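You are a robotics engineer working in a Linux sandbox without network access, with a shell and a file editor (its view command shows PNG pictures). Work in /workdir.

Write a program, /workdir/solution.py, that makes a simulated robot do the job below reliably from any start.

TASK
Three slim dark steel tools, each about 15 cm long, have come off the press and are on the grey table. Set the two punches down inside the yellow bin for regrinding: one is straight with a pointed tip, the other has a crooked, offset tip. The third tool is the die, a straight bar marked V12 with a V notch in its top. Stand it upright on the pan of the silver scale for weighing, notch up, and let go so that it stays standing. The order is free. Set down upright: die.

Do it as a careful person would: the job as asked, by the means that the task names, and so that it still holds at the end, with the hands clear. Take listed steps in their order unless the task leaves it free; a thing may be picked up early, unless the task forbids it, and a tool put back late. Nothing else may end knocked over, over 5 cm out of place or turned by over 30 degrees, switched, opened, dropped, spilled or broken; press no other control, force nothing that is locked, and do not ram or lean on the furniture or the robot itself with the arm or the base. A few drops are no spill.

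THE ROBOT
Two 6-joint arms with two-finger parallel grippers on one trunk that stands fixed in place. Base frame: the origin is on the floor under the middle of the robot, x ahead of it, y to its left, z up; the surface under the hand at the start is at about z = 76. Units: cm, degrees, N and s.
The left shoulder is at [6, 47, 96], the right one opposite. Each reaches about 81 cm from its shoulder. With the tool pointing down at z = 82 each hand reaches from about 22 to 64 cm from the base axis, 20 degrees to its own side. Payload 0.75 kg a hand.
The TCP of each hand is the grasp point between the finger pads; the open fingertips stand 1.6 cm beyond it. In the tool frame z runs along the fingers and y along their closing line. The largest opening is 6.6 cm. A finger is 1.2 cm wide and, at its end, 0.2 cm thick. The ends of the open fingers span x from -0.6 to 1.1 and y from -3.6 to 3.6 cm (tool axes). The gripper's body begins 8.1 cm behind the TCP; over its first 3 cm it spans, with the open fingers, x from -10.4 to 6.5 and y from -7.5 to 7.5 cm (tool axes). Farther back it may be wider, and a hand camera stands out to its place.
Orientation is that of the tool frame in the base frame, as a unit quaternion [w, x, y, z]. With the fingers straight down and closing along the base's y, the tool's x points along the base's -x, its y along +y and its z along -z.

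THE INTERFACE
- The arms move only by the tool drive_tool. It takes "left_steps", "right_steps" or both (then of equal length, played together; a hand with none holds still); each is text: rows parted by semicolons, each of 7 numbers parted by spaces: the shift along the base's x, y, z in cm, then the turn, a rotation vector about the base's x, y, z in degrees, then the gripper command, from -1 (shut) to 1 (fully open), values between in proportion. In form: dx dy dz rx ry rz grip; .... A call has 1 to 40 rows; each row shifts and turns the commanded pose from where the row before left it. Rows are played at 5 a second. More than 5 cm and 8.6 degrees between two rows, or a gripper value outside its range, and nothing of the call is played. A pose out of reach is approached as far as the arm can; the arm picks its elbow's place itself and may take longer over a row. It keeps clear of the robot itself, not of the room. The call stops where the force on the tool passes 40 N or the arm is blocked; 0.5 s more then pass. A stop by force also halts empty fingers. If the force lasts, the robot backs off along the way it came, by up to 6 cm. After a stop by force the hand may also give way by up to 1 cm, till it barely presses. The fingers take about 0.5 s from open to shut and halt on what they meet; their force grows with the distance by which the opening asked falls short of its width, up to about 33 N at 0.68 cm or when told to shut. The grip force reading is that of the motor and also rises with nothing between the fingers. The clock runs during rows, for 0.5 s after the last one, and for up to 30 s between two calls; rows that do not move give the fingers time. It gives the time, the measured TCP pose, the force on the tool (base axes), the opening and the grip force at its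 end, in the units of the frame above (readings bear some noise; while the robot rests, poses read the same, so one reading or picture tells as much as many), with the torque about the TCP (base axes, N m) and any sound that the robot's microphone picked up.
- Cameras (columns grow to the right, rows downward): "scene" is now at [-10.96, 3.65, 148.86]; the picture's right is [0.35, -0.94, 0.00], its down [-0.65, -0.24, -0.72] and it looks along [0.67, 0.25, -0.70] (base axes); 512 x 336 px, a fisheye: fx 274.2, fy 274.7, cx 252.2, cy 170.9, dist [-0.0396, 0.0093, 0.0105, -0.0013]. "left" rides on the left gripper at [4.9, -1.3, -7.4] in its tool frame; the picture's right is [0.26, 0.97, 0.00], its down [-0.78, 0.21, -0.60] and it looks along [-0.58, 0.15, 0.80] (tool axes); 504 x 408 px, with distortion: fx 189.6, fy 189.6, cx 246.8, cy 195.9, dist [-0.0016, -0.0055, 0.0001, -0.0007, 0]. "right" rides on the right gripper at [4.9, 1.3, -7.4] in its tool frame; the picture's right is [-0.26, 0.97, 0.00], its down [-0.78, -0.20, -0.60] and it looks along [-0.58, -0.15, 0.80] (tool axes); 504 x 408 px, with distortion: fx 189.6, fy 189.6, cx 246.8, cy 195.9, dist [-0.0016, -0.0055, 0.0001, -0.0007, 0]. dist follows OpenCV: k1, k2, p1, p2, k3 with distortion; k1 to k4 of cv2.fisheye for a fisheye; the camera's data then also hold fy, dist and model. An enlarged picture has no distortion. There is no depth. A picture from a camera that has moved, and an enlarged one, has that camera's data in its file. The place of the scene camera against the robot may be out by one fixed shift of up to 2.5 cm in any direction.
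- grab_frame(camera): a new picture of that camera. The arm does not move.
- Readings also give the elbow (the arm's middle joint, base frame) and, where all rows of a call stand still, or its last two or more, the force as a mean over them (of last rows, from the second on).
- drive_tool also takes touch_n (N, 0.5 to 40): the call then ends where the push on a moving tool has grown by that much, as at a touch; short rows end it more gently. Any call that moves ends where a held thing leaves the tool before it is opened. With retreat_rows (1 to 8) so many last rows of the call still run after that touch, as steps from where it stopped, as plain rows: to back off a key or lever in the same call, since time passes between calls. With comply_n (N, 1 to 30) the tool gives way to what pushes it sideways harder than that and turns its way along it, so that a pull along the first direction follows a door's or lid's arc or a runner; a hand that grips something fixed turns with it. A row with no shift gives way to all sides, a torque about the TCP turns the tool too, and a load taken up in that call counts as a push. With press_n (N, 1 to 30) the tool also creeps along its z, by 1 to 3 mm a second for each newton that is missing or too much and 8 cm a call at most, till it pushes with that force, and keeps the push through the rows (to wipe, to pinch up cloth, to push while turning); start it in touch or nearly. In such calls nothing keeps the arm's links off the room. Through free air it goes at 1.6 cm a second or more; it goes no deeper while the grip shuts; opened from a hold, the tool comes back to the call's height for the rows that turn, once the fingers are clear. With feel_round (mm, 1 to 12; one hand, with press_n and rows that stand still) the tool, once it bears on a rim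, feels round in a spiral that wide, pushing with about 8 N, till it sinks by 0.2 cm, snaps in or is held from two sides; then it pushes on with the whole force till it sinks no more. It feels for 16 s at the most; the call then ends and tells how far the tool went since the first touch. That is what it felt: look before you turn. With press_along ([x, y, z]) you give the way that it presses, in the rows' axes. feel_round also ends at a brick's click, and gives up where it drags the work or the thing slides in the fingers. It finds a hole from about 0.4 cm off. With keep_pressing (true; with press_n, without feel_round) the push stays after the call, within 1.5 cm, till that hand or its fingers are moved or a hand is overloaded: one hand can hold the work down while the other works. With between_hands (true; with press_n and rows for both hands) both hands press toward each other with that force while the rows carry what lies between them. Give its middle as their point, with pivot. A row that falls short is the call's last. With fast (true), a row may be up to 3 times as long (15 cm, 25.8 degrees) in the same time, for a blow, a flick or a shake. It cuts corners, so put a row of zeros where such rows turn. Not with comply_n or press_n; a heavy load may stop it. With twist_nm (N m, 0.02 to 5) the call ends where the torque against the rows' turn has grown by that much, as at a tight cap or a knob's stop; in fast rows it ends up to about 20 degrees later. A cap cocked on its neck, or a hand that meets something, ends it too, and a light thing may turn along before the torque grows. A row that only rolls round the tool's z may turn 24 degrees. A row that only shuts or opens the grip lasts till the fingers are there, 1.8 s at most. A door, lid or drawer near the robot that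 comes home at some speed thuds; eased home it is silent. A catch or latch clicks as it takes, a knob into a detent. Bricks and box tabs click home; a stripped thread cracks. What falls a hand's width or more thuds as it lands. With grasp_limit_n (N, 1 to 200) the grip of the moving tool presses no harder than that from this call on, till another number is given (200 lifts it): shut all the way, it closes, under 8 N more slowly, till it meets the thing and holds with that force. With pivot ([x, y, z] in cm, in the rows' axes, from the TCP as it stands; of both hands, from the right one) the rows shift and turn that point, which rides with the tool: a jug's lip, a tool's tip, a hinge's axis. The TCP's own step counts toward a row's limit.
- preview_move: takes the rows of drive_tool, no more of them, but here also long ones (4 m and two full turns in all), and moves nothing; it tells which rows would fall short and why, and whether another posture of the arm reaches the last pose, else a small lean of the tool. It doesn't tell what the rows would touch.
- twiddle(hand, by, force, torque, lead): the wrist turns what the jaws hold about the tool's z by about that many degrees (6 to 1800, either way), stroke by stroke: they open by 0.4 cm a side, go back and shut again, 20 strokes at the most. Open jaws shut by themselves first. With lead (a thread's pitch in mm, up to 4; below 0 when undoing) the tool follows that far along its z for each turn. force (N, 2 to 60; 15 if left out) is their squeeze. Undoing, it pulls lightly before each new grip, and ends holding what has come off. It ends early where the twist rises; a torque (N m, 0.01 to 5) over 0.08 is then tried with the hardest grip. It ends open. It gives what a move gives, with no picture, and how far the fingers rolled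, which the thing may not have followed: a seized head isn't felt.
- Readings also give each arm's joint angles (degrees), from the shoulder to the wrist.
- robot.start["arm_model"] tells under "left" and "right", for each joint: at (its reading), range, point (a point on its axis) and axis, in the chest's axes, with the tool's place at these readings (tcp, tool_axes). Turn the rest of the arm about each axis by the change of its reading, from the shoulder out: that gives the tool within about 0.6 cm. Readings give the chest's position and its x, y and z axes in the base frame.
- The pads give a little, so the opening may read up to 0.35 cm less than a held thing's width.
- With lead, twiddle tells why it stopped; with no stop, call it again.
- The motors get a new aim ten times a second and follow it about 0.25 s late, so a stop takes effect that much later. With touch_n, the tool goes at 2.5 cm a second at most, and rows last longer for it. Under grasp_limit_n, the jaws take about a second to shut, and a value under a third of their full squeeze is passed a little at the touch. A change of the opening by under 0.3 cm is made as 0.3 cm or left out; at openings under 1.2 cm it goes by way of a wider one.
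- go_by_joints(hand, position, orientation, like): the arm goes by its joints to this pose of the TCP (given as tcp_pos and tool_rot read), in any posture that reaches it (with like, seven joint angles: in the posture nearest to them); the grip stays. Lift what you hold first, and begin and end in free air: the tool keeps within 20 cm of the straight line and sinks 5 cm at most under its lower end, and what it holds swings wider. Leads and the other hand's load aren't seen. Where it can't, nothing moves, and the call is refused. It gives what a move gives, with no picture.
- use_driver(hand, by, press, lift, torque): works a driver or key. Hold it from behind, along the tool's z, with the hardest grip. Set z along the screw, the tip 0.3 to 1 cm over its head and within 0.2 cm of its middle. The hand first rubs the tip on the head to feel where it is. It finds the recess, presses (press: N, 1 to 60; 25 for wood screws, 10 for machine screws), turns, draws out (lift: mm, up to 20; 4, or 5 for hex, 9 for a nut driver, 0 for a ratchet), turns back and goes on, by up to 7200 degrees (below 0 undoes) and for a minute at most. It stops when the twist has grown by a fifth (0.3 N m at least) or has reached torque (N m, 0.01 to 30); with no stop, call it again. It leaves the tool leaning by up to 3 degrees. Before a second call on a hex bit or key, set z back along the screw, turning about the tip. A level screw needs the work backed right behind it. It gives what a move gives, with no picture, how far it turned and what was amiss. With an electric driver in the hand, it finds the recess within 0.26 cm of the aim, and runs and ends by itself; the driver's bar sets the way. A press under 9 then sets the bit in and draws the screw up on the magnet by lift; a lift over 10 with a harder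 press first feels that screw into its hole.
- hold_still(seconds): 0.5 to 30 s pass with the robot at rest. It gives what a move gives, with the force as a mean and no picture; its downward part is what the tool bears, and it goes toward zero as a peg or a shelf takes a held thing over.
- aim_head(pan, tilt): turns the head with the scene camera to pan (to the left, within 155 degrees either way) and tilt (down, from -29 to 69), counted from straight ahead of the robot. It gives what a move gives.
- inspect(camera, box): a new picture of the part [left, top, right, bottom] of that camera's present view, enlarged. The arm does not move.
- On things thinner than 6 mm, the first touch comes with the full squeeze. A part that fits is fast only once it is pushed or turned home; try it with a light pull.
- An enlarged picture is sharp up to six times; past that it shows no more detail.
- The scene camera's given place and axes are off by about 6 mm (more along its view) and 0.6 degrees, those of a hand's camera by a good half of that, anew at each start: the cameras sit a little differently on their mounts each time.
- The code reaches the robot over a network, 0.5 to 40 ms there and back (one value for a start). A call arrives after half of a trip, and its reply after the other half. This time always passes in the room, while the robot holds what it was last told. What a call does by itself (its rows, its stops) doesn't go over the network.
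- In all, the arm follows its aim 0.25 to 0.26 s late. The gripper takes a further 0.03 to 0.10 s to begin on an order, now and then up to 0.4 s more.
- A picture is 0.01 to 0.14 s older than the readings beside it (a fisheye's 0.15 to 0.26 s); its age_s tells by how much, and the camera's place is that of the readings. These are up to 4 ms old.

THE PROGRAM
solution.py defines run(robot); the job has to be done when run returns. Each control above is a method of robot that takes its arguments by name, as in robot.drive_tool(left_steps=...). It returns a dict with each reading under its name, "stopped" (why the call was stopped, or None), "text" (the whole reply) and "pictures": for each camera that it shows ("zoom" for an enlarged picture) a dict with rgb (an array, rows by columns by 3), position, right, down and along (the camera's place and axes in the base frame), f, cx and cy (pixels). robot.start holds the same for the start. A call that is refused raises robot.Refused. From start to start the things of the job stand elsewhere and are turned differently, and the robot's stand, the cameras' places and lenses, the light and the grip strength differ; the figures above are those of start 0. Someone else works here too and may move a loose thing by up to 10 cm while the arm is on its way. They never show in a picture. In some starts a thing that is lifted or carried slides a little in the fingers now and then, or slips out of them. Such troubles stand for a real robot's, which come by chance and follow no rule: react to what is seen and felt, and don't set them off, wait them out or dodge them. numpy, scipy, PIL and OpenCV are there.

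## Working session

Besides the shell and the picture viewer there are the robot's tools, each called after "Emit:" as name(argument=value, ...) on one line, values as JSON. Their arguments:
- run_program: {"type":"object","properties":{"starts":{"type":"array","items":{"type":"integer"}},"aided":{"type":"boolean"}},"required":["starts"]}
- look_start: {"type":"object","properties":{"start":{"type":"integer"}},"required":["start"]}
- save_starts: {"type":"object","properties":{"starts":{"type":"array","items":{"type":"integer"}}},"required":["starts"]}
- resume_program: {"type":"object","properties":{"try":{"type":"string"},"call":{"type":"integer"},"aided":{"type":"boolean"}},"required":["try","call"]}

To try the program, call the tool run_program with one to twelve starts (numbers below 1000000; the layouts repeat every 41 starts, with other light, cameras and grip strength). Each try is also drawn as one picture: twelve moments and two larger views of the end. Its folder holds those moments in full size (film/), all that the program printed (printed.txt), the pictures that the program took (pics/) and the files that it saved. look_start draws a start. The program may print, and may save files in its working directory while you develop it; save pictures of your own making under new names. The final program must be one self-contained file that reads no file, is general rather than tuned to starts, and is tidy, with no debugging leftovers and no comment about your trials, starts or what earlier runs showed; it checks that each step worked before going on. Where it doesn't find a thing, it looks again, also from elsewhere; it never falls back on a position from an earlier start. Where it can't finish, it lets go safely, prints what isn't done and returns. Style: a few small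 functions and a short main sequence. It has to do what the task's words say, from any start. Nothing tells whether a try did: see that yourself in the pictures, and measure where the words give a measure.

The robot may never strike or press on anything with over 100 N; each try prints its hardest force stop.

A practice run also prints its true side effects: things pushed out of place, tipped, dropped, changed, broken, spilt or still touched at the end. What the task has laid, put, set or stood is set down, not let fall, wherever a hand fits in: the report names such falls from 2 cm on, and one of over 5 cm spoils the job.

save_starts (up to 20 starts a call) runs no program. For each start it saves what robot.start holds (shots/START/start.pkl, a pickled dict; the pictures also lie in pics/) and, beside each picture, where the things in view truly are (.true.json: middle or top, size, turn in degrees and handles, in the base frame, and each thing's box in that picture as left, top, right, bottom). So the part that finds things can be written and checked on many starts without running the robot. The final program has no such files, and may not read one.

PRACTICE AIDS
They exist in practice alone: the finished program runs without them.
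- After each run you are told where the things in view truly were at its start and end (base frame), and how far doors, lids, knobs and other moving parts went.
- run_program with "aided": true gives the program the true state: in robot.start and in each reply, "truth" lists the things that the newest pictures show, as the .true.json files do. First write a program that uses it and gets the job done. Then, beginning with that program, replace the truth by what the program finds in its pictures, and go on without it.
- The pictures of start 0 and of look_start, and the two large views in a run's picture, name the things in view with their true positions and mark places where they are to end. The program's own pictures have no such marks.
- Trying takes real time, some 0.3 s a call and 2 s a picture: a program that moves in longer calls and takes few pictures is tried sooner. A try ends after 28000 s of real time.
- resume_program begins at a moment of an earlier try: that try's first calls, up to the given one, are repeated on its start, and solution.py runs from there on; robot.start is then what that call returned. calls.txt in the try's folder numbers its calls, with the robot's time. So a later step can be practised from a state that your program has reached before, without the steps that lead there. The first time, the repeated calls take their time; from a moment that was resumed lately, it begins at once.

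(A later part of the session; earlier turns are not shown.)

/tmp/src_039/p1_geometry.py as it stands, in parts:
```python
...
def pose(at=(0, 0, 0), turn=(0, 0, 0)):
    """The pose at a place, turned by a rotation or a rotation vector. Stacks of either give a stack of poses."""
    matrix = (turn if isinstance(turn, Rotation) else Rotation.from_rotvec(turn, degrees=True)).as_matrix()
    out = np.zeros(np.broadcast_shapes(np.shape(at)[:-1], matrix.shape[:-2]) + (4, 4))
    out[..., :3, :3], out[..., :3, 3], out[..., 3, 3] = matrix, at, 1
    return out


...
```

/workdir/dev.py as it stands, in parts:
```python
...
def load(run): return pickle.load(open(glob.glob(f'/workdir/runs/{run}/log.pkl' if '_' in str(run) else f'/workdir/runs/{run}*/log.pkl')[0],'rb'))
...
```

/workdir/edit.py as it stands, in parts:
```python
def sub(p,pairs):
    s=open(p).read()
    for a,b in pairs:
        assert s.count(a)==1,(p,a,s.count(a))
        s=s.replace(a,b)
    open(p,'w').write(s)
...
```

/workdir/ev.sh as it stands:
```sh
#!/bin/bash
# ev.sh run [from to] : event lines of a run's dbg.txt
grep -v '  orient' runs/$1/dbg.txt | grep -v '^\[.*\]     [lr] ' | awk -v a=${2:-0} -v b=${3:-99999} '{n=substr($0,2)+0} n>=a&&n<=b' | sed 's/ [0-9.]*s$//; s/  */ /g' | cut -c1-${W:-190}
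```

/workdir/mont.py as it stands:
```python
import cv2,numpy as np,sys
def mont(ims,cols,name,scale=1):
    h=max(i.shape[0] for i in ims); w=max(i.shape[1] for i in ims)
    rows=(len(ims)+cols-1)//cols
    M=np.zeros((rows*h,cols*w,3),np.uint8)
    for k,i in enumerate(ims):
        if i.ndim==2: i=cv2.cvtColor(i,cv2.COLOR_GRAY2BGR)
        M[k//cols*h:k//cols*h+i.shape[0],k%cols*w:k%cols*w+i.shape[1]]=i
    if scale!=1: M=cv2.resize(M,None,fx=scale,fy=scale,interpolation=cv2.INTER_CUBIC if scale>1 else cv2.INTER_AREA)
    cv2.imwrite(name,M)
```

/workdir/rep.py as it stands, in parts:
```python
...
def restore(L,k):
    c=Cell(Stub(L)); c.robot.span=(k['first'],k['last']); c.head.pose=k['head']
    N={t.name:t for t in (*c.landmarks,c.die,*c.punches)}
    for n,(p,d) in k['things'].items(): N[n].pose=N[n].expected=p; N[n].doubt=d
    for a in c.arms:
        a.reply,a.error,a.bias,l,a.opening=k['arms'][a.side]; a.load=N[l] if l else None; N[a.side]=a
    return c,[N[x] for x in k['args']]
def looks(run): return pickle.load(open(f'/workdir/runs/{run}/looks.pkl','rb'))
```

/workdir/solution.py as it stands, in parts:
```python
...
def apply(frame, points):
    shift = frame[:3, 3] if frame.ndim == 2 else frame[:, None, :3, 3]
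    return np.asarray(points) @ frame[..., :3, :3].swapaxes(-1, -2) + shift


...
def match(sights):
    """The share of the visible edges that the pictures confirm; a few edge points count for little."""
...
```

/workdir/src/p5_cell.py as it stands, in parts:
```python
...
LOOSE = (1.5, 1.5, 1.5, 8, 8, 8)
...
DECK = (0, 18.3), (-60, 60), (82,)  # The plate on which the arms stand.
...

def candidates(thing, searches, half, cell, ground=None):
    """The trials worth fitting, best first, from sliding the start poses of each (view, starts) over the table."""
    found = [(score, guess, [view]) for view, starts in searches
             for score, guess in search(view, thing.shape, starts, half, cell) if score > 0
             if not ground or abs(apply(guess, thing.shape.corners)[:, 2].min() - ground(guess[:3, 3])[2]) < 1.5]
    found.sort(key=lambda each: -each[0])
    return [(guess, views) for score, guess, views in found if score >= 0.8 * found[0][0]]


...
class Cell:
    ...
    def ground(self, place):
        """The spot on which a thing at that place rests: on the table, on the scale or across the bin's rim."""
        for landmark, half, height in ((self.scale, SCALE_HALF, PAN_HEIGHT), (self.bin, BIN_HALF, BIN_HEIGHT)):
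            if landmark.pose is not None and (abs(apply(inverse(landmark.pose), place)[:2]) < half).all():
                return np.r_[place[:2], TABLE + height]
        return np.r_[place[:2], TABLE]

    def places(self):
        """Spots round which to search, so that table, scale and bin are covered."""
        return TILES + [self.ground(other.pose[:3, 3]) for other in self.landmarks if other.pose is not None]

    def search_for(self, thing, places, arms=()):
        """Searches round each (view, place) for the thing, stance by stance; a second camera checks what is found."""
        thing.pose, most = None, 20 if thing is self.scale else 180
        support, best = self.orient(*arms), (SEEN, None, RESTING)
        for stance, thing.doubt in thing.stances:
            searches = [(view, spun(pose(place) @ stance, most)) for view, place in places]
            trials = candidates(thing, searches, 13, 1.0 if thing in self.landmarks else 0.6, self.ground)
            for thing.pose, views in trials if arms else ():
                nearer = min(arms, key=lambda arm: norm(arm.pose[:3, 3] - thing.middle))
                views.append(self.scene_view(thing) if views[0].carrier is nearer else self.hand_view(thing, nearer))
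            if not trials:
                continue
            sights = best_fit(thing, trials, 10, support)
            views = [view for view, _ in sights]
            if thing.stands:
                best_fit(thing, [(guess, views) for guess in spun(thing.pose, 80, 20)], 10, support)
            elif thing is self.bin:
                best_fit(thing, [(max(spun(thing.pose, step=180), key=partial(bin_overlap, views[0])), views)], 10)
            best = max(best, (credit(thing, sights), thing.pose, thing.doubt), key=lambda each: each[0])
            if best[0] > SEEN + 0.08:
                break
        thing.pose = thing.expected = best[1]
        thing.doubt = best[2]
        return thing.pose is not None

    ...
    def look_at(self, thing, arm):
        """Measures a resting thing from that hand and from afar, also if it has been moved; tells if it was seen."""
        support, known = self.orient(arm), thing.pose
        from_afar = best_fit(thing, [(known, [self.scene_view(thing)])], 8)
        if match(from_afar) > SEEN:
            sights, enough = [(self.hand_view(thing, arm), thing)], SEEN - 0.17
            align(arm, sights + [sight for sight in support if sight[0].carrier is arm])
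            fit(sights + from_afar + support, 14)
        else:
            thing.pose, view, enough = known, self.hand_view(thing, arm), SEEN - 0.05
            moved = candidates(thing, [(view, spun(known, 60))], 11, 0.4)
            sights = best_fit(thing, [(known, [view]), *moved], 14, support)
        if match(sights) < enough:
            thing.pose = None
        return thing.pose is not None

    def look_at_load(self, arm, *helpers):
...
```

Emit:
run_program(starts=[134,136,138,139,141,143,145,146], aided=true)

```text
start 134: the program ran to its end; ended at 315 s after 231 calls; force stops 0; side effects: none; picture: runs/045_start134/film.png
truly, at the start (base frame, cm): straight punch middle [36.0, 26.0, 76.7], turned -90.0 degrees; parts bin middle [36.0, 5.9, 82.2], turned 101.0 degrees; offset punch middle [31.5, -19.0, 76.7], turned -171.0 degrees; bending die middle [44.3, -20.0, 83.5], turned -164.0 degrees; parts scale pan top [64.8, -20.0, 77.8], turned -90.0 degrees
truly, at the end (base frame, cm): straight punch middle [37.1, 7.0, 77.1], turned -116.0 degrees; parts bin middle [36.0, 6.0, 82.2], turned 101.0 degrees; offset punch middle [36.3, 6.8, 78.6], turned 47.0 degrees; bending die middle [65.0, -18.2, 85.3], turned 107.0 degrees; parts scale pan top [64.8, -20.0, 77.8], turned -90.0 degrees; bend key middle [54.5, -40.0, 84.3], slid to -0.0 (shut 0.0, open 0.5); belt run key middle [54.5, -47.0, 84.3], slid to -0.0 (shut 0.0, open 0.5); microfibre cloth middle [35.7, -54.2, 76.3], its own corners [[24.8, -42.9, 76.3], [24.3, -64.4, 76.4], [45.9, -65.0, 76.3], [46.4, -43.6, 76.4]], 100% lying open; angle bracket middle [56.8, 37.0, 78.7], turned -87.0 degrees; control switch middle [63.2, -40.0, 84.7], turned to 45.0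 degrees (shut -45.0, open 45.0); belt stop key middle [54.5, -54.0, 84.3], slid to -0.0 (shut 0.0, open 0.5); parts scale middle [63.0, -20.0, 76.9], turned -90.0 degrees; sanding block middle [65.0, 25.5, 77.5], turned -2.0 degrees
truly, parts that move: control switch turns from -45 (shut) to 45 (open) degrees: 45 at the start, 45 to 45 on the way, 45 at the end; belt stop key slides from 0 (shut) to 5 (open) mm: -0 at the start, -0 to -0 on the way, -0 at the end; parts scale tare button slides from 0 (shut) to 2 (open) mm: -0 at the start, -0 to -0 on the way, -0 at the end; belt run key slides from 0 (shut) to 5 (open) mm: -0 at the start, -0 to -0 on the way, -0 at the end; bend key slides from 0 (shut) to 5 (open) mm: -0 at the start, -0 to -0 on the way, -0 at the end; angle dial turns from -50 (shut) to 50 (open) degrees: -50 at the start, -50 to -50 on the way, -50 at the end; regrip switch turns from -45 (shut) to 45 (open) degrees: -45 at the start, -45 to -45 on the way, -45 at the end; back gauge switch turns from -45 (shut) to 45 (open) degrees: -45 at the start, -45 to -45 on the way, -45 at the end
the die left the fingers

start 136: the program ran to its end; ended at 3008 s after 3398 calls; force stops 1, the hardest at 40 N; side effects: die12 tipped; die12 was dropped, not set down; picture: runs/045_start136/film.png
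truly, at the start (base frame, cm): straight punch middle [36.0, 31.0, 76.7], turned -90.0 degrees; parts bin middle [41.8, 7.8, 82.2], turned -8.0 degrees; offset punch middle [31.5, -14.0, 76.7], turned -171.0 degrees; bending die middle [46.1, -19.7, 83.5], turned 0.0 degrees; parts scale pan top [64.8, -15.0, 77.8], turned -90.0 degrees; bend key middle [54.5, -35.0, 84.3], slid to -0.0 (shut 0.0, open 0.5); gauge slider middle [70.7, 14.6, 92.0], slid to 0.0 (shut 0.0, open 9.8)
truly, at the end (base frame, cm): straight punch middle [40.9, 7.9, 77.1], turned 141.0 degrees; parts bin middle [41.8, 7.8, 82.2], turned -8.0 degrees; offset punch middle [43.7, 5.2, 77.1], turned 29.0 degrees; bending die middle [67.1, -25.3, 78.0], turned 90.0 degrees; parts scale pan top [64.8, -15.0, 77.8], turned -90.0 degrees; bend key middle [54.5, -35.0, 84.3], slid to -0.0 (shut 0.0, open 0.5); belt run key middle [54.5, -42.0, 84.3], slid to -0.0 (shut 0.0, open 0.5); parts scale tare button middle [54.4, -20.5, 77.9], slid to -0.0 (shut 0.0, open 0.2); microfibre cloth middle [35.7, -49.2, 76.3], its own corners [[24.8, -37.9, 76.3], [24.3, -59.4, 76.4], [45.9, -60.0, 76.3], [46.4, -38.6, 76.4]], 100% lying open; belt stop key middle [54.5, -49.0, 84.3], slid to -0.0 (shut 0.0, open 0.5); angle dial middle [63.2, -43.5, 84.7], turned to -50.0 degrees (shut -50.0, open 50.0); angle bracket middle [56.8, 42.0, 78.7], turned -87.0 degrees; gauge slider middle [70.7, 14.6, 92.0], slid to 0.0 (shut 0.0, open 9.8)
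truly, parts that move: bend key slides from 0 (shut) to 5 (open) mm: -0 at the start, -0 to -0 on the way, -0 at the end; gauge slider slides from 0 (shut) to 98 (open) mm: 0 at the start, 0 to 0 on the way, 0 at the end; control switch turns from -45 (shut) to 45 (open) degrees: 45 at the start, 45 to 45 on the way, 45 at the end; angle dial turns from -50 (shut) to 50 (open) degrees: -50 at the start, -50 to -50 on the way, -50 at the end; counter reset key slides from 0 (shut) to 5 (open) mm: -0 at the start, -0 to -0 on the way, -0 at the end; belt run key slides from 0 (shut) to 5 (open) mm: -0 at the start, -0 to -0 on the way, -0 at the end; parts scale tare button slides from 0 (shut) to 2 (open) mm: -0 at the start, -0 to -0 on the way, -0 at the end; belt stop key slides from 0 (shut) to 5 (open) mm: -0 at the start, -0 to -0 on the way, -0 at the end
the die left the fingers
the die is not where it was
the die is not where it was
the die is not where it was
the die is not where it was
the die is not where it was
the die is not where it was
the die is not where it was
the straight punch has been moved
the offset punch left the fingers
no hand can get at the die
the die is not where it was
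the die is not where it was
the die is not where it was
the die is not where it was
the die is not where it was
the die is not where it was
the die is not where it was
Not done: the die is not seen in its place.

start 138: the program ran to its end; ended at 693 s after 688 calls; force stops 4, the hardest at 40 N; side effects: none; picture: runs/045_start138/film.png
truly, at the start (base frame, cm): straight punch middle [36.0, 36.0, 76.7], turned -90.0 degrees; parts bin middle [39.9, 12.8, 82.2], turned -97.0 degrees; offset punch middle [31.5, -9.0, 76.7], turned -171.0 degrees; bending die middle [46.5, -17.8, 83.5], turned 161.0 degrees; parts scale pan top [64.8, -10.0, 77.8], turned -90.0 degrees; gauge slider middle [70.7, 19.7, 92.0], slid to 0.0 (shut 0.0, open 9.8); height gauge middle [65.8, 16.8, 85.8], turned -90.0 degrees; sanding block middle [65.0, 35.5, 77.5], turned -2.0 degrees; angle bracket middle [56.8, 47.0, 78.7], turned -87.0 degrees; bend key middle [54.5, -30.0, 84.3], slid to -0.0 (shut 0.0, open 0.5); parts scale tare button middle [54.4, -15.5, 77.9], slid to -0.0 (shut 0.0, open 0.2)
truly, at the end (base frame, cm): straight punch middle [38.3, 14.2, 77.1], turned -157.0 degrees; parts bin middle [39.9, 12.8, 82.2], turned -97.0 degrees; offset punch middle [40.5, 13.9, 78.6], turned 50.0 degrees; bending die middle [63.1, -11.5, 85.3], turned 20.0 degrees; parts scale pan top [64.8, -10.0, 77.8], turned -90.0 degrees; belt run key middle [54.5, -37.0, 84.3], slid to -0.0 (shut 0.0, open 0.5); microfibre cloth middle [35.7, -44.2, 76.3], its own corners [[24.8, -32.9, 76.3], [24.3, -54.4, 76.4], [45.9, -55.0, 76.3], [46.5, -33.6, 76.4]], 100% lying open; belt stop key middle [54.5, -44.0, 84.3], slid to -0.0 (shut 0.0, open 0.5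); parts scale tare button middle [54.4, -15.5, 77.9], slid to -0.0 (shut 0.0, open 0.2); control switch middle [63.2, -30.0, 84.7], turned to 45.0 degrees (shut -45.0, open 45.0); angle dial middle [63.2, -38.5, 84.7], turned to -50.0 degrees (shut -50.0, open 50.0); counter reset key middle [54.5, -51.0, 84.3], slid to -0.0 (shut 0.0, open 0.5); gauge slider middle [70.7, 19.7, 92.0], slid to 0.0 (shut 0.0, open 9.8)
truly, parts that move: gauge slider slides from 0 (shut) to 98 (open) mm: 0 at the start, 0 to 0 on the way, 0 at the end; bend key slides from 0 (shut) to 5 (open) mm: -0 at the start, -0 to -0 on the way, -0 at the end; parts scale tare button slides from 0 (shut) to 2 (open) mm: -0 at the start, -0 to -0 on the way, -0 at the end; control switch turns from -45 (shut) to 45 (open) degrees: 45 at the start, 45 to 45 on the way, 45 at the end; angle dial turns from -50 (shut) to 50 (open) degrees: -50 at the start, -50 to -50 on the way, -50 at the end; belt stop key slides from 0 (shut) to 5 (open) mm: -0 at the start, -0 to -0 on the way, -0 at the end; counter reset key slides from 0 (shut) to 5 (open) mm: -0 at the start, -0 to -0 on the way, -0 at the end; belt run key slides from 0 (shut) to 5 (open) mm: -0 at the start, -0 to -0 on the way, -0 at the end
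the die left the fingers
the die is not where it was
the die is not where it was
the die is not where it was
the right arm was stopped on its way

start 139: the program ran to its end; ended at 422 s after 303 calls; force stops 7, the hardest at 40 N; side effects: none; picture: runs/045_start139/film.png
truly, at the start (base frame, cm): straight punch middle [36.0, 26.0, 76.7], turned -90.0 degrees; parts bin middle [29.5, 2.5, 82.2], turned 5.0 degrees; offset punch middle [31.5, -19.0, 76.7], turned -171.0 degrees; bending die middle [39.7, -32.9, 83.5], turned -116.0 degrees; parts scale pan top [64.8, -20.0, 77.8], turned -90.0 degrees; bend key middle [54.5, -40.0, 84.3], slid to -0.0 (shut 0.0, open 0.5); parts scale tare button middle [54.4, -25.5, 77.9], slid to -0.0 (shut 0.0, open 0.2)
truly, at the end (base frame, cm): straight punch middle [30.4, 3.4, 77.1], turned 169.0 degrees; parts bin middle [29.5, 2.5, 82.2], turned 5.0 degrees; offset punch middle [26.3, 4.0, 77.1], turned 132.0 degrees; bending die middle [64.6, -19.5, 85.3], turned 27.0 degrees; parts scale pan top [64.8, -20.0, 77.8], turned -90.0 degrees; bend key middle [54.5, -40.0, 84.3], slid to -0.0 (shut 0.0, open 0.5); belt run key middle [54.5, -47.0, 84.3], slid to -0.0 (shut 0.0, open 0.5); angle bracket middle [56.8, 37.0, 78.7], turned -87.0 degrees; microfibre cloth middle [35.7, -54.2, 76.3], its own corners [[24.8, -42.9, 76.3], [24.3, -64.4, 76.4], [45.9, -65.0, 76.3], [46.5, -43.6, 76.4]], 100% lying open; control switch middle [63.2, -40.0, 84.7], turned to 45.0 degrees (shut -45.0, open 45.0); belt stop key middle [54.5, -54.0, 84.3], slid to -0.0 (shut 0.0, open 0.5); parts scale middle [63.0, -20.0, 76.9], turned -90.0 degrees
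truly, parts that move: bend key slides from 0 (shut) to 5 (open) mm: -0 at the start, -0 to -0 on the way, -0 at the end; parts scale tare button slides from 0 (shut) to 2 (open) mm: -0 at the start, -0 to -0 on the way, -0 at the end; control switch turns from -45 (shut) to 45 (open) degrees: 45 at the start, 45 to 45 on the way, 45 at the end; belt run key slides from 0 (shut) to 5 (open) mm: -0 at the start, -0 to -0 on the way, -0 at the end; belt stop key slides from 0 (shut) to 5 (open) mm: -0 at the start, -0 to -0 on the way, -0 at the end; angle dial turns from -50 (shut) to 50 (open) degrees: -50 at the start, -50 to -50 on the way, -50 at the end; regrip switch turns from -45 (shut) to 45 (open) degrees: -45 at the start, -45 to -45 on the way, -45 at the end; counter reset key slides from 0 (shut) to 5 (open) mm: -0 at the start, -0 to -0 on the way, -0 at the end
the die left the fingers
the right arm was stopped on its way
the right arm was stopped on its way
the die was laid aside, to be taken by its top

start 141: the program ran to its end; ended at 341 s after 252 calls; force stops 1, the hardest at 40 N; side effects: none; picture: runs/045_start141/film.png
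truly, at the start (base frame, cm): straight punch middle [36.0, 36.0, 76.7], turned -90.0 degrees; parts bin middle [35.9, 12.3, 82.2], turned 174.0 degrees; offset punch middle [31.5, -9.0, 76.7], turned -171.0 degrees; bending die middle [37.1, -6.2, 83.5], turned -90.0 degrees; parts scale pan top [64.8, -10.0, 77.8], turned -90.0 degrees; gauge slider middle [70.7, 19.6, 92.0], slid to 0.0 (shut 0.0, open 9.8); parts scale tare button middle [54.4, -15.5, 77.9], slid to -0.0 (shut 0.0, open 0.2); bend key middle [54.5, -30.0, 84.3], slid to -0.0 (shut 0.0, open 0.5); height gauge middle [65.8, 16.7, 85.8], turned -90.0 degrees; sanding block middle [65.0, 35.5, 77.5], turned -2.0 degrees; belt run key middle [54.5, -37.0, 84.3], slid to -0.0 (shut 0.0, open 0.5)
truly, at the end (base frame, cm): straight punch middle [35.4, 8.8, 77.1], turned -32.0 degrees; parts bin middle [35.8, 11.7, 82.2], turned 174.0 degrees; offset punch middle [32.9, 12.1, 78.1], turned 150.0 degrees; bending die middle [64.8, -10.7, 85.3], turned 12.0 degrees; parts scale pan top [64.8, -10.0, 77.8], turned -90.0 degrees; belt run key middle [54.5, -37.0, 84.3], slid to -0.0 (shut 0.0, open 0.5); microfibre cloth middle [35.7, -44.2, 76.3], its own corners [[24.8, -32.9, 76.3], [24.3, -54.4, 76.4], [45.9, -55.0, 76.3], [46.4, -33.6, 76.4]], 100% lying open; belt stop key middle [54.5, -44.0, 84.3], slid to -0.0 (shut 0.0, open 0.5); parts scale tare button middle [54.4, -15.5, 77.9], slid to -0.0 (shut 0.0, open 0.2); control switch middle [63.2, -30.0, 84.7], turned to 45.0 degrees (shut -45.0, open 45.0); counter reset key middle [54.5, -51.0, 84.3], slid to -0.0 (shut 0.0, open 0.5); angle dial middle [63.2, -38.5, 84.7], turned to -50.0 degrees (shut -50.0, open 50.0); gauge slider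 middle [70.7, 19.6, 92.0], slid to 0.0 (shut 0.0, open 9.8)
truly, parts that move: gauge slider slides from 0 (shut) to 98 (open) mm: 0 at the start, 0 to 0 on the way, 0 at the end; parts scale tare button slides from 0 (shut) to 2 (open) mm: -0 at the start, -0 to -0 on the way, -0 at the end; bend key slides from 0 (shut) to 5 (open) mm: -0 at the start, -0 to -0 on the way, -0 at the end; belt run key slides from 0 (shut) to 5 (open) mm: -0 at the start, -0 to -0 on the way, -0 at the end; control switch turns from -45 (shut) to 45 (open) degrees: 45 at the start, 45 to 45 on the way, 45 at the end; angle dial turns from -50 (shut) to 50 (open) degrees: -50 at the start, -50 to -50 on the way, -50 at the end; regrip switch turns from -45 (shut) to 45 (open) degrees: -45 at the start, -45 to -45 on the way, -45 at the end; belt stop key slides from 0 (shut) to 5 (open) mm: -0 at the start, -0 to -0 on the way, -0 at the end
the die left the fingers

start 143: the program ran to its end; ended at 384 s after 306 calls; force stops 6, the hardest at 40 N; side effects: none; picture: runs/045_start143/film.png
truly, at the start (base frame, cm): straight punch middle [36.0, 31.0, 76.7], turned -90.0 degrees; parts bin middle [32.5, 6.0, 82.2], turned 83.0 degrees; offset punch middle [31.5, -14.0, 76.7], turned -171.0 degrees; bending die middle [47.0, -23.5, 83.5], turned 143.0 degrees; parts scale pan top [64.8, -15.0, 77.8], turned -90.0 degrees; parts scale tare button middle [54.4, -20.5, 77.9], slid to -0.0 (shut 0.0, open 0.2); bend key middle [54.5, -35.0, 84.3], slid to -0.0 (shut 0.0, open 0.5)
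truly, at the end (base frame, cm): straight punch middle [31.3, 5.9, 77.1], turned -108.0 degrees; parts bin middle [32.5, 6.0, 82.2], turned 83.0 degrees; offset punch middle [33.3, 10.1, 77.1], turned 86.0 degrees; bending die middle [64.8, -15.5, 85.3], turned 47.0 degrees; parts scale pan top [64.8, -15.0, 77.8], turned -90.0 degrees; bend key middle [54.5, -35.0, 84.3], slid to -0.0 (shut 0.0, open 0.5); belt run key middle [54.5, -42.0, 84.3], slid to -0.0 (shut 0.0, open 0.5); microfibre cloth middle [35.7, -49.2, 76.3], its own corners [[24.8, -37.9, 76.3], [24.3, -59.4, 76.4], [45.9, -60.0, 76.3], [46.4, -38.6, 76.4]], 100% lying open; belt stop key middle [54.5, -49.0, 84.3], slid to -0.0 (shut 0.0, open 0.5); control switch middle [63.2, -35.0, 84.7], turned to 45.0 degrees (shut -45.0, open 45.0); angle bracket middle [56.8, 42.0, 78.7], turned -87.0 degrees; angle dial middle [63.2, -43.5, 84.7], turned to -50.0 degrees (shut -50.0, open 50.0); gauge slider middle [70.7, 14.6, 92.0], slid to 0.0 (shut 0.0, open 9.8)
truly, parts that move: parts scale tare button slides from 0 (shut) to 2 (open) mm: -0 at the start, -0 to 2 on the way, -0 at the end; bend key slides from 0 (shut) to 5 (open) mm: -0 at the start, -0 to -0 on the way, -0 at the end; belt run key slides from 0 (shut) to 5 (open) mm: -0 at the start, -0 to -0 on the way, -0 at the end; control switch turns from -45 (shut) to 45 (open) degrees: 45 at the start, 45 to 45 on the way, 45 at the end; angle dial turns from -50 (shut) to 50 (open) degrees: -50 at the start, -50 to -50 on the way, -50 at the end; gauge slider slides from 0 (shut) to 98 (open) mm: 0 at the start, 0 to 0 on the way, 0 at the end; belt stop key slides from 0 (shut) to 5 (open) mm: -0 at the start, -0 to -0 on the way, -0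 at the end; regrip switch turns from -45 (shut) to 45 (open) degrees: -45 at the start, -45 to -45 on the way, -45 at the end
the die left the fingers
the right arm was stopped on its way
the straight punch has been moved

start 145: the program ran to its end; ended at 638 s after 503 calls; force stops 1, the hardest at 40 N; side effects: none; picture: runs/045_start145/film.png
truly, at the start (base frame, cm): straight punch middle [36.0, 36.0, 76.7], turned -90.0 degrees; parts bin middle [31.4, 9.3, 82.2], turned 81.0 degrees; offset punch middle [31.5, -9.0, 76.7], turned -171.0 degrees; bending die middle [29.6, -21.7, 83.5], turned 146.0 degrees; parts scale pan top [64.8, -10.0, 77.8], turned -90.0 degrees; parts scale tare button middle [54.4, -15.5, 77.9], slid to -0.0 (shut 0.0, open 0.2); bend key middle [54.5, -30.0, 84.3], slid to -0.0 (shut 0.0, open 0.5); gauge slider middle [70.7, 19.7, 92.0], slid to 0.0 (shut 0.0, open 9.8); belt run key middle [54.5, -37.0, 84.3], slid to -0.0 (shut 0.0, open 0.5)
truly, at the end (base frame, cm): straight punch middle [31.8, 9.5, 77.1], turned 107.0 degrees; parts bin middle [31.4, 9.2, 82.2], turned 82.0 degrees; offset punch middle [33.4, 6.2, 77.9], turned -97.0 degrees; bending die middle [63.8, -9.8, 85.3], turned 143.0 degrees; parts scale pan top [64.8, -10.0, 77.8], turned -90.0 degrees; belt run key middle [54.5, -37.0, 84.3], slid to -0.0 (shut 0.0, open 0.5); microfibre cloth middle [35.2, -43.7, 76.3], its own corners [[24.4, -32.4, 76.3], [23.6, -53.6, 76.3], [45.2, -54.7, 76.3], [46.0, -33.3, 76.4]], 100% lying open; belt stop key middle [54.5, -44.0, 84.3], slid to -0.0 (shut 0.0, open 0.5); parts scale tare button middle [54.4, -15.5, 77.9], slid to -0.0 (shut 0.0, open 0.2); control switch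 middle [63.2, -30.0, 84.7], turned to 45.0 degrees (shut -45.0, open 45.0); angle dial middle [63.2, -38.5, 84.7], turned to -50.0 degrees (shut -50.0, open 50.0); counter reset key middle [54.5, -51.0, 84.3], slid to -0.0 (shut 0.0, open 0.5); gauge slider middle [70.7, 19.7, 92.0], slid to 0.0 (shut 0.0, open 9.8)
truly, parts that move: parts scale tare button slides from 0 (shut) to 2 (open) mm: -0 at the start, -0 to -0 on the way, -0 at the end; bend key slides from 0 (shut) to 5 (open) mm: -0 at the start, -0 to -0 on the way, -0 at the end; gauge slider slides from 0 (shut) to 98 (open) mm: 0 at the start, 0 to 0 on the way, 0 at the end; belt run key slides from 0 (shut) to 5 (open) mm: -0 at the start, -0 to -0 on the way, -0 at the end; control switch turns from -45 (shut) to 45 (open) degrees: 45 at the start, 45 to 45 on the way, 45 at the end; angle dial turns from -50 (shut) to 50 (open) degrees: -50 at the start, -50 to -50 on the way, -50 at the end; regrip switch turns from -45 (shut) to 45 (open) degrees: -45 at the start, -45 to -45 on the way, -45 at the end; belt stop key slides from 0 (shut) to 5 (open) mm: -0 at the start, -0 to -0 on the way, -0 at the end
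the die left the fingers
the die was laid aside, to be taken by its top
the die left the fingers
the die left the fingers

start 146: the program ran to its end; ended at 391 s after 289 calls; force stops 1, the hardest at 40 N; side effects: none; picture: runs/045_start146/film.png
truly, at the start (base frame, cm): straight punch middle [36.0, 31.0, 76.7], turned -90.0 degrees; parts bin middle [38.4, 8.8, 82.2], turned 4.0 degrees; offset punch middle [31.5, -14.0, 76.7], turned -171.0 degrees; bending die middle [39.2, -18.9, 83.5], turned 3.0 degrees; parts scale pan top [64.8, -15.0, 77.8], turned -90.0 degrees; parts scale tare button middle [54.4, -20.5, 77.9], slid to -0.0 (shut 0.0, open 0.2); bend key middle [54.5, -35.0, 84.3], slid to -0.0 (shut 0.0, open 0.5)
truly, at the end (base frame, cm): straight punch middle [39.2, 9.9, 77.1], turned 164.0 degrees; parts bin middle [38.4, 8.8, 82.2], turned 4.0 degrees; offset punch middle [42.3, 7.7, 78.2], turned -13.0 degrees; bending die middle [66.5, -14.0, 85.3], turned -51.0 degrees; parts scale pan top [64.8, -15.0, 77.8], turned -90.0 degrees; bend key middle [54.5, -35.0, 84.3], slid to -0.0 (shut 0.0, open 0.5); belt run key middle [54.5, -42.0, 84.3], slid to -0.0 (shut 0.0, open 0.5); parts scale tare button middle [54.4, -20.5, 77.9], slid to -0.0 (shut 0.0, open 0.2); microfibre cloth middle [35.7, -49.2, 76.3], its own corners [[24.8, -37.9, 76.3], [24.3, -59.4, 76.4], [45.9, -60.0, 76.3], [46.5, -38.6, 76.4]], 100% lying open; belt stop key middle [54.5, -49.0, 84.3], slid to -0.0 (shut 0.0, open 0.5); control switch middle [63.2, -35.0, 84.7], turned to 45.0 degrees (shut -45.0, open 45.0); angle bracket middle [56.8, 42.0, 78.7], turned -87.0 degrees; angle dial middle [63.2, -43.5, 84.7], turned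 to -50.0 degrees (shut -50.0, open 50.0); gauge slider middle [70.7, 14.7, 92.0], slid to 0.0 (shut 0.0, open 9.8); counter reset key middle [54.5, -56.0, 84.3], slid to -0.0 (shut 0.0, open 0.5); sanding block middle [65.0, 30.5, 77.5], turned -2.0 degrees
truly, parts that move: parts scale tare button slides from 0 (shut) to 2 (open) mm: -0 at the start, -0 to -0 on the way, -0 at the end; bend key slides from 0 (shut) to 5 (open) mm: -0 at the start, -0 to -0 on the way, -0 at the end; control switch turns from -45 (shut) to 45 (open) degrees: 45 at the start, 45 to 45 on the way, 45 at the end; angle dial turns from -50 (shut) to 50 (open) degrees: -50 at the start, -50 to -50 on the way, -50 at the end; gauge slider slides from 0 (shut) to 98 (open) mm: 0 at the start, 0 to 0 on the way, 0 at the end; belt stop key slides from 0 (shut) to 5 (open) mm: -0 at the start, -0 to -0 on the way, -0 at the end; counter reset key slides from 0 (shut) to 5 (open) mm: -0 at the start, -0 to -0 on the way, -0 at the end; belt run key slides from 0 (shut) to 5 (open) mm: -0 at the start, -0 to -0 on the way, -0 at the end
the die left the fingers
the offset punch left the fingers
```

```bash
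cd /workdir; for s in 138 139 143; do echo == $s; W=165 ./ev.sh 045_start$s | grep -v 'search_for False' | sed -n '9,34p' | grep -v punch; grep 'passed its' runs/045_start$s/dbg.txt | cut -c1-135; done
```

```text
== 138
[ 43 38.2] look_at True 0.77 [0.78, 0.67] die at [ 47.1 -18.3 83.5] az 68 lean 0.0 low 75.99 ax [-0. 0.] | TRUE [46.5, -17.8, 83.5] yaw 161.0 tilt 0 low 76.0 [-0.1 0
[ 47 45.8] >> stand_on_pan right
[ 47 45.8] >> swing_plumb right
[ 47 45.8] >> carry_to_pan right left
[ 47 45.8] DROP on purpose
[ 48 48.8] !! TROUBLE the die left the fingers
[ 48 48.8] !! TROUBLE the die left the fingers
[ 48 48.8] >> die_on_pan die
[149 123.4] search_for True 0.67 die at [ 38.9 -15.3 76.7] az 155 lean 90.0 low 76.00 | TRUE [38.6, -14.6, 77.6] yaw 179.0 tilt 84 low 75.9
[150 131.8] >> pick right die 
[156 141.6] look_at True 0.64 [0.64] die at [ 39.2 -15.6 76.7] az 156 lean 90.0 low 76.00 | TRUE [38.6, -14.6, 77.6] yaw 179.0 tilt 84 low 75.9 [ 0. -0.1 -0.3 1.9 -1
[161 144.6] look_at True 0.54 [0.54] die at [ 39.6 -15.9 76.7] az 155 lean 90.0 low 76.00 | TRUE [38.6, -14.6, 77.6] yaw 179.0 tilt 84 low 75.9 [-0. -0. -0.6 2.4 -2.
[167 151.1] look_at False 0.50 [] die none [-0. 0. -1.1 1.2 -2.8 3.3]
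[167 151.1] !! TROUBLE the die is not where it was
[167 151.1] >> die_on_pan die
[265 242.0] search_for True 0.64 die at [ 39.1 -15. 76.7] az 155 lean 90.0 low 76.00 | TRUE [38.6, -14.6, 77.6] yaw 179.0 tilt 84 low 75.9
[266 251.9] >> pick right die 
[272 261.8] look_at True 0.51 [0.51] die at [ 39. -15.2 76.7] az 155 lean 90.0 low 76.00 | TRUE [38.6, -14.6, 77.6] yaw 179.0 tilt 84 low 75.9 [-0. -0.3 -0.6 2.7 -2.
[277 265.3] look_at False 0.47 [] die none [ 0. 0. -0.9 2.8 -1.8 3.2]
[277 265.3] !! TROUBLE the die is not where it was
[277 265.3] >> die_on_pan die
[371 342.6] search_for True 0.49 die at [ 21.5 -25.1 83.5] az 90 lean 0.0 low 76.00 ax [ 0. -0.] | TRUE [38.6, -14.6, 77.6] yaw 179.0 tilt 84 low 75.9
[372 350.0] >> pick right die 
[379 362.4] look_at False 0.34 [] die none [ 0. 0.1 -0.2 -2.3 0.9 -0.4]
[379 362.4] !! TROUBLE the die is not where it was
[379 362.4] >> die_on_pan die
[519 504.0]     r 10 d [  1.7   1.5   1.8  13.1 -11.6  24.5] at [ 63.  -11.3  91.5] q [58.  0. 38.  3.] F [-2. -2. -2.] w 3.37 32.2 STO
[527 514.5]     r 12 d [  0.5  -1.9   3.3  -6.1   6.2 -37.8] at [ 64.4 -10.5  90.9] q [ 60.  40.  32. -45.] F [-14.  -6.  -4.] w 3.35 3
[528 516.9]     r 20 d [  0.7  -1.5   4.7  -3.9   1.  -31.3] at [ 64.5 -10.7  91.5] q [ 57.  28.  35. -29.] F [-12.  -6.  -4.] w 3.35 3
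[529 520.9]     r 29 d [  0.6  -1.3   4.2  -2.2  -2.5 -26.9] at [ 64.5 -11.   90.9] q [56. 10. 35. -5.] F [ 1.  2. -1.] w 3.35 31.5 STO
== 139
[ 43 40.2] look_at True 0.76 [0.76] die at [ 40.7 -34.5 83.5] az 148 lean 0.0 low 76.00 ax [0. 0.] | TRUE [39.7, -32.9, 83.5] yaw -116.0 tilt 0 low 76.0 [-0. 0. 0.1 
[ 47 47.9] >> stand_on_pan right
[ 47 47.9] >> swing_plumb right
[ 47 47.9] >> carry_to_pan right left
[ 47 47.9] DROP on purpose
[ 48 54.0] !! TROUBLE the die left the fingers
[ 48 54.0] !! TROUBLE the die left the fingers
[ 48 54.0] >> die_on_pan die
[ 65 65.7] search_for True 0.82 die at [ 66.3 -19.3 78.5] az 51 lean 90.0 low 77.80 | TRUE [65.6, -18.4, 78.5] yaw -19.0 tilt 90 low 77.8
[ 65 65.7] >> pick right die 
[ 72 86.8] look_at True 0.80 [0.67, 0.8] die at [ 66.2 -18.6 78.5] az 52 lean 90.0 low 77.80 | TRUE [65.6, -18.4, 78.5] yaw -19.0 tilt 90 low 77.8 [-0. -0.3 0.5 0.3 
[ 77 89.6] look_at True 0.74 [0.75, 0.74] die at [ 66.3 -18.3 78.5] az 52 lean 90.0 low 77.80 | TRUE [65.6, -18.4, 78.5] yaw -19.0 tilt 90 low 77.8 [-0.1 -0.1 0.4 0.
[ 83 94.6] look_at True 0.63 [0.72, 0.65] die at [ 66.4 -18.2 78.5] az 51 lean 90.0 low 77.80 | TRUE [65.6, -18.4, 78.5] yaw -19.0 tilt 90 low 77.8 [-0. -0. 0.3 0.1 
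[ 89 98.9] look_at_load 0.51 0.49 [0.46, 0.45] die at [ 64.8 -19.1 78.8] az 54 lean 85.7 low 77.35 | TRUE [64.6, -18.9, 78.6] yaw 144.0 tilt 90 low 77.8 [ 0.1 0.1 -0
[ 89 98.9] >> stand_on_pan right
[ 92 106.4] !! TROUBLE the right arm was stopped on its way
[ 92 106.4] >> stand_on_pan right
[ 95 113.8] !! TROUBLE the right arm was stopped on its way
[ 95 113.8] >> stand_on_pan right
[ 99 135.6] >> set_down right
[100 142.5] >> let_go right 
[102 147.4] !! TROUBLE the die was laid aside, to be taken by its top
[102 147.4] >> die_on_pan die
[118 157.9] search_for True 0.79 die at [ 39.3 -37.4 76.8] az 50 lean 90.0 low 76.00 | TRUE [38.8, -36.3, 76.7] yaw 51.0 tilt 90 low 76.0
[118 157.9] >> pick right die 
[125 177.2] look_at True 0.81 [0.39, 0.82] die at [ 39.3 -36.6 76.8] az 50 lean 90.0 low 76.00 | TRUE [38.8, -36.3, 76.7] yaw 51.0 tilt 90 low 76.0 [ 0.1 -0. 0.4 0.8
[ 90 100.6]     r 40 d [-25.9 -17.5  20.    2.7  -6.9  -0.9] at [ 65.4 -17.9  79.8] q [ 60.  41.  36. -60.] F [-22.  -7.   1.] w 3.72 3
[ 91 103.0]     r 40 d [-8.2 -4.  23.3  0.4 -1.9  1.7] at [ 64.7 -18.   79.8] q [ 65.  46.  34. -66.] F [-0. -1.  0.] w 3.72 32.8 STOP 
[ 92 106.4]     r 40 d [  0.    0.   19.8   5.1 -10.3   0. ] at [ 63.6 -18.4  79.8] q [ 66.  42.  36. -62.] F [-1. -0.  1.] w 3.72 32.9
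[ 93 107.8]     r 40 d [-24.  -17.   18.3   2.6  -7.4  -2.1] at [ 62.6 -18.7  79.9] q [ 66.  39.  39. -58.] F [-12.  -5.  -0.] w 3.72 3
[ 94 110.3]     r 40 d [-8.7 -4.4 23.2  1.1 -4.   1.9] at [ 61.6 -19.1  80. ] q [ 67.  36.  42. -54.] F [ 0.  0. -1.] w 3.72 33.1 STOP 
[ 95 113.8]     r 40 d [  0.    0.   19.7   5.2 -10.3   0. ] at [ 60.4 -19.5  80. ] q [ 66.  33.  47. -50.] F [ 0. -0. -2.] w 3.72 33.2
[ 96 115.4]     r 40 d [-20.8 -15.9  14.8   7.1 -17.9  -2.4] at [ 59.4 -19.9  80.1] q [ 66.  31.  50. -47.] F [ 1. -0. -2.] w 3.72 32.9
== 143
[ 43 41.5] look_at True 0.60 [0.81, 0.66] die at [ 46.8 -22.5 83.5] az -124 lean 0.0 low 76.00 ax [-0. -0.] | TRUE [47.0, -23.5, 83.5] yaw 143.0 tilt 0 low 76.0 [-0.
[ 47 48.9] >> stand_on_pan right
[ 47 48.9] >> swing_plumb right
[ 47 48.9] >> carry_to_pan right left
[ 47 48.9] DROP on purpose
[ 48 53.7] !! TROUBLE the die left the fingers
[ 48 53.7] !! TROUBLE the die left the fingers
[ 48 53.7] >> die_on_pan die
[ 65 64.6] search_for True 0.74 die at [ 55.6 -19.1 78.5] az 133 lean 90.0 low 77.80 | TRUE [55.2, -19.4, 78.6] yaw -135.0 tilt 90 low 77.8
[ 65 64.6] >> pick right die 
[ 72 84.2] look_at True 0.70 [0.57, 0.72] die at [ 55.3 -18.9 78.5] az 133 lean 90.0 low 77.80 | TRUE [55.2, -19.4, 78.6] yaw -135.0 tilt 90 low 77.8 [ 0.1 -0.1 0.1 
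[ 77 87.2] look_at True 0.59 [0.66, 0.57] die at [ 55.2 -18.9 78.5] az 132 lean 90.0 low 77.79 | TRUE [55.2, -19.4, 78.6] yaw -135.0 tilt 90 low 77.8 [-0. 0.1 -0.1 1
[ 84 92.8] look_at True 0.70 [0.7] die at [ 55.3 -19. 78.5] az 132 lean 90.0 low 77.79 | TRUE [55.2, -19.4, 78.6] yaw -135.0 tilt 90 low 77.8 [ 0. -0. -0.1 1.1 1.7 0
[ 90 97.0] look_at_load 0.64 0.63 [0.65, 0.43] die at [ 54.2 -19.5 80.1] az 132 lean 73.9 low 77.21 | TRUE [54.3, -19.9, 80.2] yaw 145.0 tilt 74 low 77.3 [-0.1 -0. -
[ 90 97.0] >> stand_on_pan right
[ 90 97.0] >> swing_plumb right
[ 90 97.0] >> carry_to_pan right left
[103 115.8] look_at_load 0.77 0.69 [0.71, 0.69, 0.0] die at [ 67.2 -15.1 92.3] az 170 lean 27.5 low 85.29 | TRUE [67.4, -15.0, 92.1] yaw -4.0 tilt 27 low 85.1 [-0.4 
[103 115.8] >> swing_plumb right
[106 124.5] !! TROUBLE the right arm was stopped on its way
[106 124.5] !! TROUBLE the right arm was stopped on its way
[106 124.5] >> stand_on_pan right
[106 124.5] >> swing_plumb right
[113 130.3] look_at_load 0.83 0.74 [0.8, 0.68] die at [ 65.4 -14.3 85.6] az 120 lean 14.5 low 78.13 ax [-12.1 -7.6] | TRUE [65.5, -14.7, 85.4] yaw 27.0 tilt 14 low 7
[122 144.7] look_at_load 0.84 0.68 [0.76, 0.75] die at [ 65.2 -13.9 87.3] az 148 lean 0.9 low 79.79 ax [0.1 0.9] | TRUE [65.5, -14.7, 87.6] yaw 56.0 tilt 2 low 80.1 
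[130 153.8] look_at_load 0.83 0.83 [0.77, 0.73] die at [ 63. -14.7 86.3] az 122 lean 8.9 low 78.76 ax [8.4 2.9] | TRUE [63.0, -15.4, 86.3] yaw 29.0 tilt 9 low 78.7 [
[104 118.9]     r 11 d [-0.  -1.  -2.3  0.   7.5 32.3] at [ 64.6 -13.9  93.1] q [ 59. -52.  44.  72.] F [-6. -7. -3.] w 3.54 32.4 STOP 
[105 120.8]     r 19 d [-0.1 -1.2  2.3 -1.4  9.7 30.5] at [ 64.2 -14.   91.1] q [ 61. -44.  40.  60.] F [-12.  -9.  -3.] w 3.54 32.4 ST
[106 124.5]     r 28 d [ 0.3 -1.1  4.2  1.   5.5 24.6] at [ 64.2 -14.   90.8] q [ 61. -31.  38.  42.] F [ 3.  1. -0.] w 3.54 33.3 STOP 
[114 133.4]     r 13 d [  0.8   0.    3.8  12.2 -15.3  29.3] at [ 64.3 -15.3  91.9] q [61.  2. 38. -3.] F [-18. -10.  -6.] w 3.54 31.9 
[115 136.3]     r 20 d [  0.4   0.3   2.8  13.  -15.2  26.5] at [ 64.  -15.1  90.6] q [ 65.  15.  34. -21.] F [-10.  -5.  -3.] w 3.54 3
[123 147.3]     r 11 d [ -1.2   0.2   2.1 -11.   12.9 -28.1] at [ 64.2 -15.2  91.1] q [ 69.  40.  30. -50.] F [-2.  1. -1.] w 3.5 32.0 
```

```bash
cd /workdir; W=165 ./ev.sh 045_start136 | grep -v 'search_for False' | sed -n '9,40p'
```

```text
[ 43 41.5] look_at True 0.69 [0.78, 0.7] die at [ 46.1 -19.5 83.5] az 88 lean 0.0 low 75.99 ax [-0. 0.] | TRUE [46.1, -19.7, 83.5] yaw 0.0 tilt 0 low 76.0 [-0.1 0.1 
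[ 47 49.2] >> stand_on_pan right
[ 47 49.2] >> swing_plumb right
[ 47 49.2] >> carry_to_pan right left
[ 47 49.2] DROP on purpose
[ 48 55.2] !! TROUBLE the die left the fingers
[ 48 55.2] !! TROUBLE the die left the fingers
[ 48 55.2] >> die_on_pan die
[219 181.2] search_for True 0.13 die at [21.8 19.3 83.5] az -88 lean 0.0 low 76.00 ax [0. 0.] | TRUE [67.1, -25.3, 78.0] yaw 90.0 tilt 97 low 75.9
[220 198.4] >> pick right die 
[227 210.2] look_at False 0.49 [] die none [ 0.2 0.1 0.3 -1.4 3.6 -1.7]
[227 210.2] !! TROUBLE the die is not where it was
[227 210.2] >> die_on_pan die
[399 343.3] search_for True 0.23 die at [21.4 17.6 83.5] az -89 lean 0.0 low 76.00 ax [ 0. -0.] | TRUE [67.1, -25.3, 78.0] yaw 90.0 tilt 97 low 75.9
[400 354.5] >> pick right die 
[407 365.4] look_at False 0.48 [] die none [ 0.2 0.1 0.5 -1.5 3.9 -2.2]
[407 365.4] !! TROUBLE the die is not where it was
[407 365.4] >> die_on_pan die
[587 490.5] search_for True 0.25 die at [21.5 17.4 83.5] az -89 lean 0.0 low 76.00 ax [ 0. -0.] | TRUE [67.1, -25.3, 78.0] yaw 90.0 tilt 97 low 75.9
[588 502.2] >> pick right die 
[595 513.1] look_at False 0.48 [] die none [ 0.2 0.1 0.6 -1.8 4.1 -2.4]
[595 513.1] !! TROUBLE the die is not where it was
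[595 513.1] >> die_on_pan die
[765 641.6] search_for True 0.24 die at [21.4 17.4 83.5] az 91 lean 0.0 low 76.00 ax [ 0. -0.] | TRUE [67.1, -25.3, 78.0] yaw 90.0 tilt 97 low 75.9
[766 656.0] >> pick right die 
[773 667.1] look_at False 0.43 [] die none [ 0.3 0.2 0.8 -2.3 4.4 -2.5]
[773 667.1] !! TROUBLE the die is not where it was
[773 667.1] >> die_on_pan die
[953 799.5] search_for True 0.23 die at [21.6 17.3 83.5] az -89 lean 0.0 low 76.00 ax [0. 0.] | TRUE [67.1, -25.3, 78.0] yaw 90.0 tilt 97 low 75.9
[954 813.9] >> pick right die 
[961 825.2] look_at False 0.48 [] die none [ 0.2 0.1 0.5 -1.7 3.6 -2.4]
[961 825.2] !! TROUBLE the die is not where it was
```

```bash
cd /workdir; export OMP_NUM_THREADS=1; cat > v/lo.py <<'E'
import sys; sys.path.insert(0,'/workdir')
from rep import *
import dev,re
N={'die':'bending die'}
for run in sys.argv[1:]:
    fails=[int(l[1:l.index('.')-3].split()[0]) for l in open(f'/workdir/runs/{run}/dbg.txt') if 'look_at False' in l][:4]
    if not fails: continue
    L=load(run)
    for k in looks(run):
        if k['name']=='look_at' and k.get('last') in fails:
            c,(t,a)=restore(L,k); before=t.pose; r=c.look_at(t,a); t.pose,t.doubt=before,LOOSE; r2=c.look_at(t,a)
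            T=k['truth'].get(N.get(t.name,t.name),{})
            print(run,k['last'],t.name,r,r2,np.round(before[:3,3],1),r2 and (np.round(t.pose[:3,3],1),round(np.degrees(np.arcsin(t.pose[2,0])))),T.get('centre'),T.get('tilt'),flush=True)
E
grep -l 'look_at False' runs/0[234]*/dbg.txt | cut -d/ -f2 | tr '\n' ' '; timeout 400 python3 v/lo.py 043_start152 045_start138 2>&1 | cut -c1-170 | head -20
```

```text
020_start62 020_start75 025_start109 026_start152 030_start118 035_start147 039_start152 039_start186 043_start152 045_start136 045_start138 043_start152 185 die False True [ 48.1 -18.2  76.8] (array([ 48.1, -17.9,  77.5]), 10) [48.8, -17.9, 77.9] 82
043_start152 1019 die False True [ 48.  -17.7  76.7] (array([ 47.7, -17. ,  77.4]), 10) [48.6, -17.5, 77.9] 82
043_start152 1189 die False True [ 47.9 -17.5  77.6] (array([ 47.6, -16.5,  77.6]), 8) [48.6, -17.5, 77.9] 82
043_start152 1509 die False False [ 48.8 -18.1  77.5] False [48.6, -17.5, 77.9] 82
045_start138 167 die False True [ 39.6 -15.9  76.7] (array([ 39.5, -16.1,  77.6]), 7) [38.6, -14.6, 77.6] 84
045_start138 277 die False True [ 39.  -15.2  76.7] (array([ 38.9, -15.3,  77.9]), 5) [38.6, -14.6, 77.6] 84
045_start138 379 die False True [ 21.5 -25.1  83.5] (array([ 20.7, -25.6,  83.8]), 86) [38.6, -14.6, 77.6] 84
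```

```bash
cd /workdir; export OMP_NUM_THREADS=1; cat > v/ch.py <<'E'
import sys; sys.path.insert(0,'/workdir')
from edit import *
sub('src/p5_cell.py',[
("def candidates(thing, searches, half, cell, ground=None):","def candidates(thing, searches, half, cell, can_rest=None):"),
("             if not ground or abs(apply(guess, thing.shape.corners)[:, 2].min() - ground(guess[:3, 3])[2]) < 1.5]","             if not can_rest or can_rest(thing, guess)]"),
("    def places(self):",'''    def can_rest(self, thing, frame):
        """Tells if the thing has ground under it at that pose; nothing stands in the gap between deck and table."""
        in_gap = frame[2, 0] > 0.9 and frame[0, 3] < DECK[0][1] + 5
        return not in_gap and abs(apply(frame, thing.shape.corners)[:, 2].min() - self.ground(frame[:3, 3])[2]) < 1.5

    def places(self):'''),
("else 0.6, self.ground)","else 0.6, self.can_rest)"),
("""        if match(sights) < enough:
            thing.pose = None
        return thing.pose is not None
""","""        if match(sights) >= enough:
            return True
        if thing.stands or thing.doubt is LOOSE:
            thing.pose = None
            return False
        thing.pose, thing.doubt = known, LOOSE  # It may not lie quite flat.
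        return self.look_at(thing, arm)
"""),
])
E
python3 v/ch.py; ./mk.sh final; awk 'length>120' solution.py; wc -l solution.py; python3 -m pyflakes solution.py 2>&1 | head; cat > v/lo2.py <<'E'
import sys; sys.path.insert(0,'/workdir')
from rep import *
N={'die':'bending die'}
for run in sys.argv[1:]:
    fails=[int(l[1:l.index('.')-3].split()[0]) for l in open(f'/workdir/runs/{run}/dbg.txt') if 'look_at False' in l][:2]
    L=load(run)
    for k in looks(run):
        if k['name']=='look_at' and k.get('last') in fails:
            c,(t,a)=restore(L,k); before=t.pose; r=c.look_at(t,a)
            T=k['truth'].get(N.get(t.name,t.name),{})
            print(run,k['last'],t.name,r,t.doubt is LOOSE,np.round(before[:3,3],1),r and (np.round(t.pose[:3,3],1),round(np.degrees(np.arcsin(t.pose[2,0])))),T.get('centre'),T.get('tilt'),flush=True)
E
timeout 300 python3 v/lo2.py 025_start109 026_start152 030_start118 045_start138 2>&1 | cut -c1-170 | head -20
```

```text
1236 solution.py
python3.13: No module named pyflakes
025_start109 107 straight punch True True [36.1 25.8 76.7] (array([44.2, 25.4, 77. ]), 1) None None
026_start152 153 straight punch False True [35.9 31.2 76.7] False None None
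030_start118 157 offset punch True True [ 36.4 -13.5  76.8] (array([ 36.4, -13.6,  77. ]), 0) None None
045_start138 167 die True True [ 39.6 -15.9  76.7] (array([ 39.5, -16.1,  77.6]), 7) [38.6, -14.6, 77.6] 84
045_start138 277 die True True [ 39.  -15.2  76.7] (array([ 38.9, -15.3,  77.9]), 5) [38.6, -14.6, 77.6] 84
```

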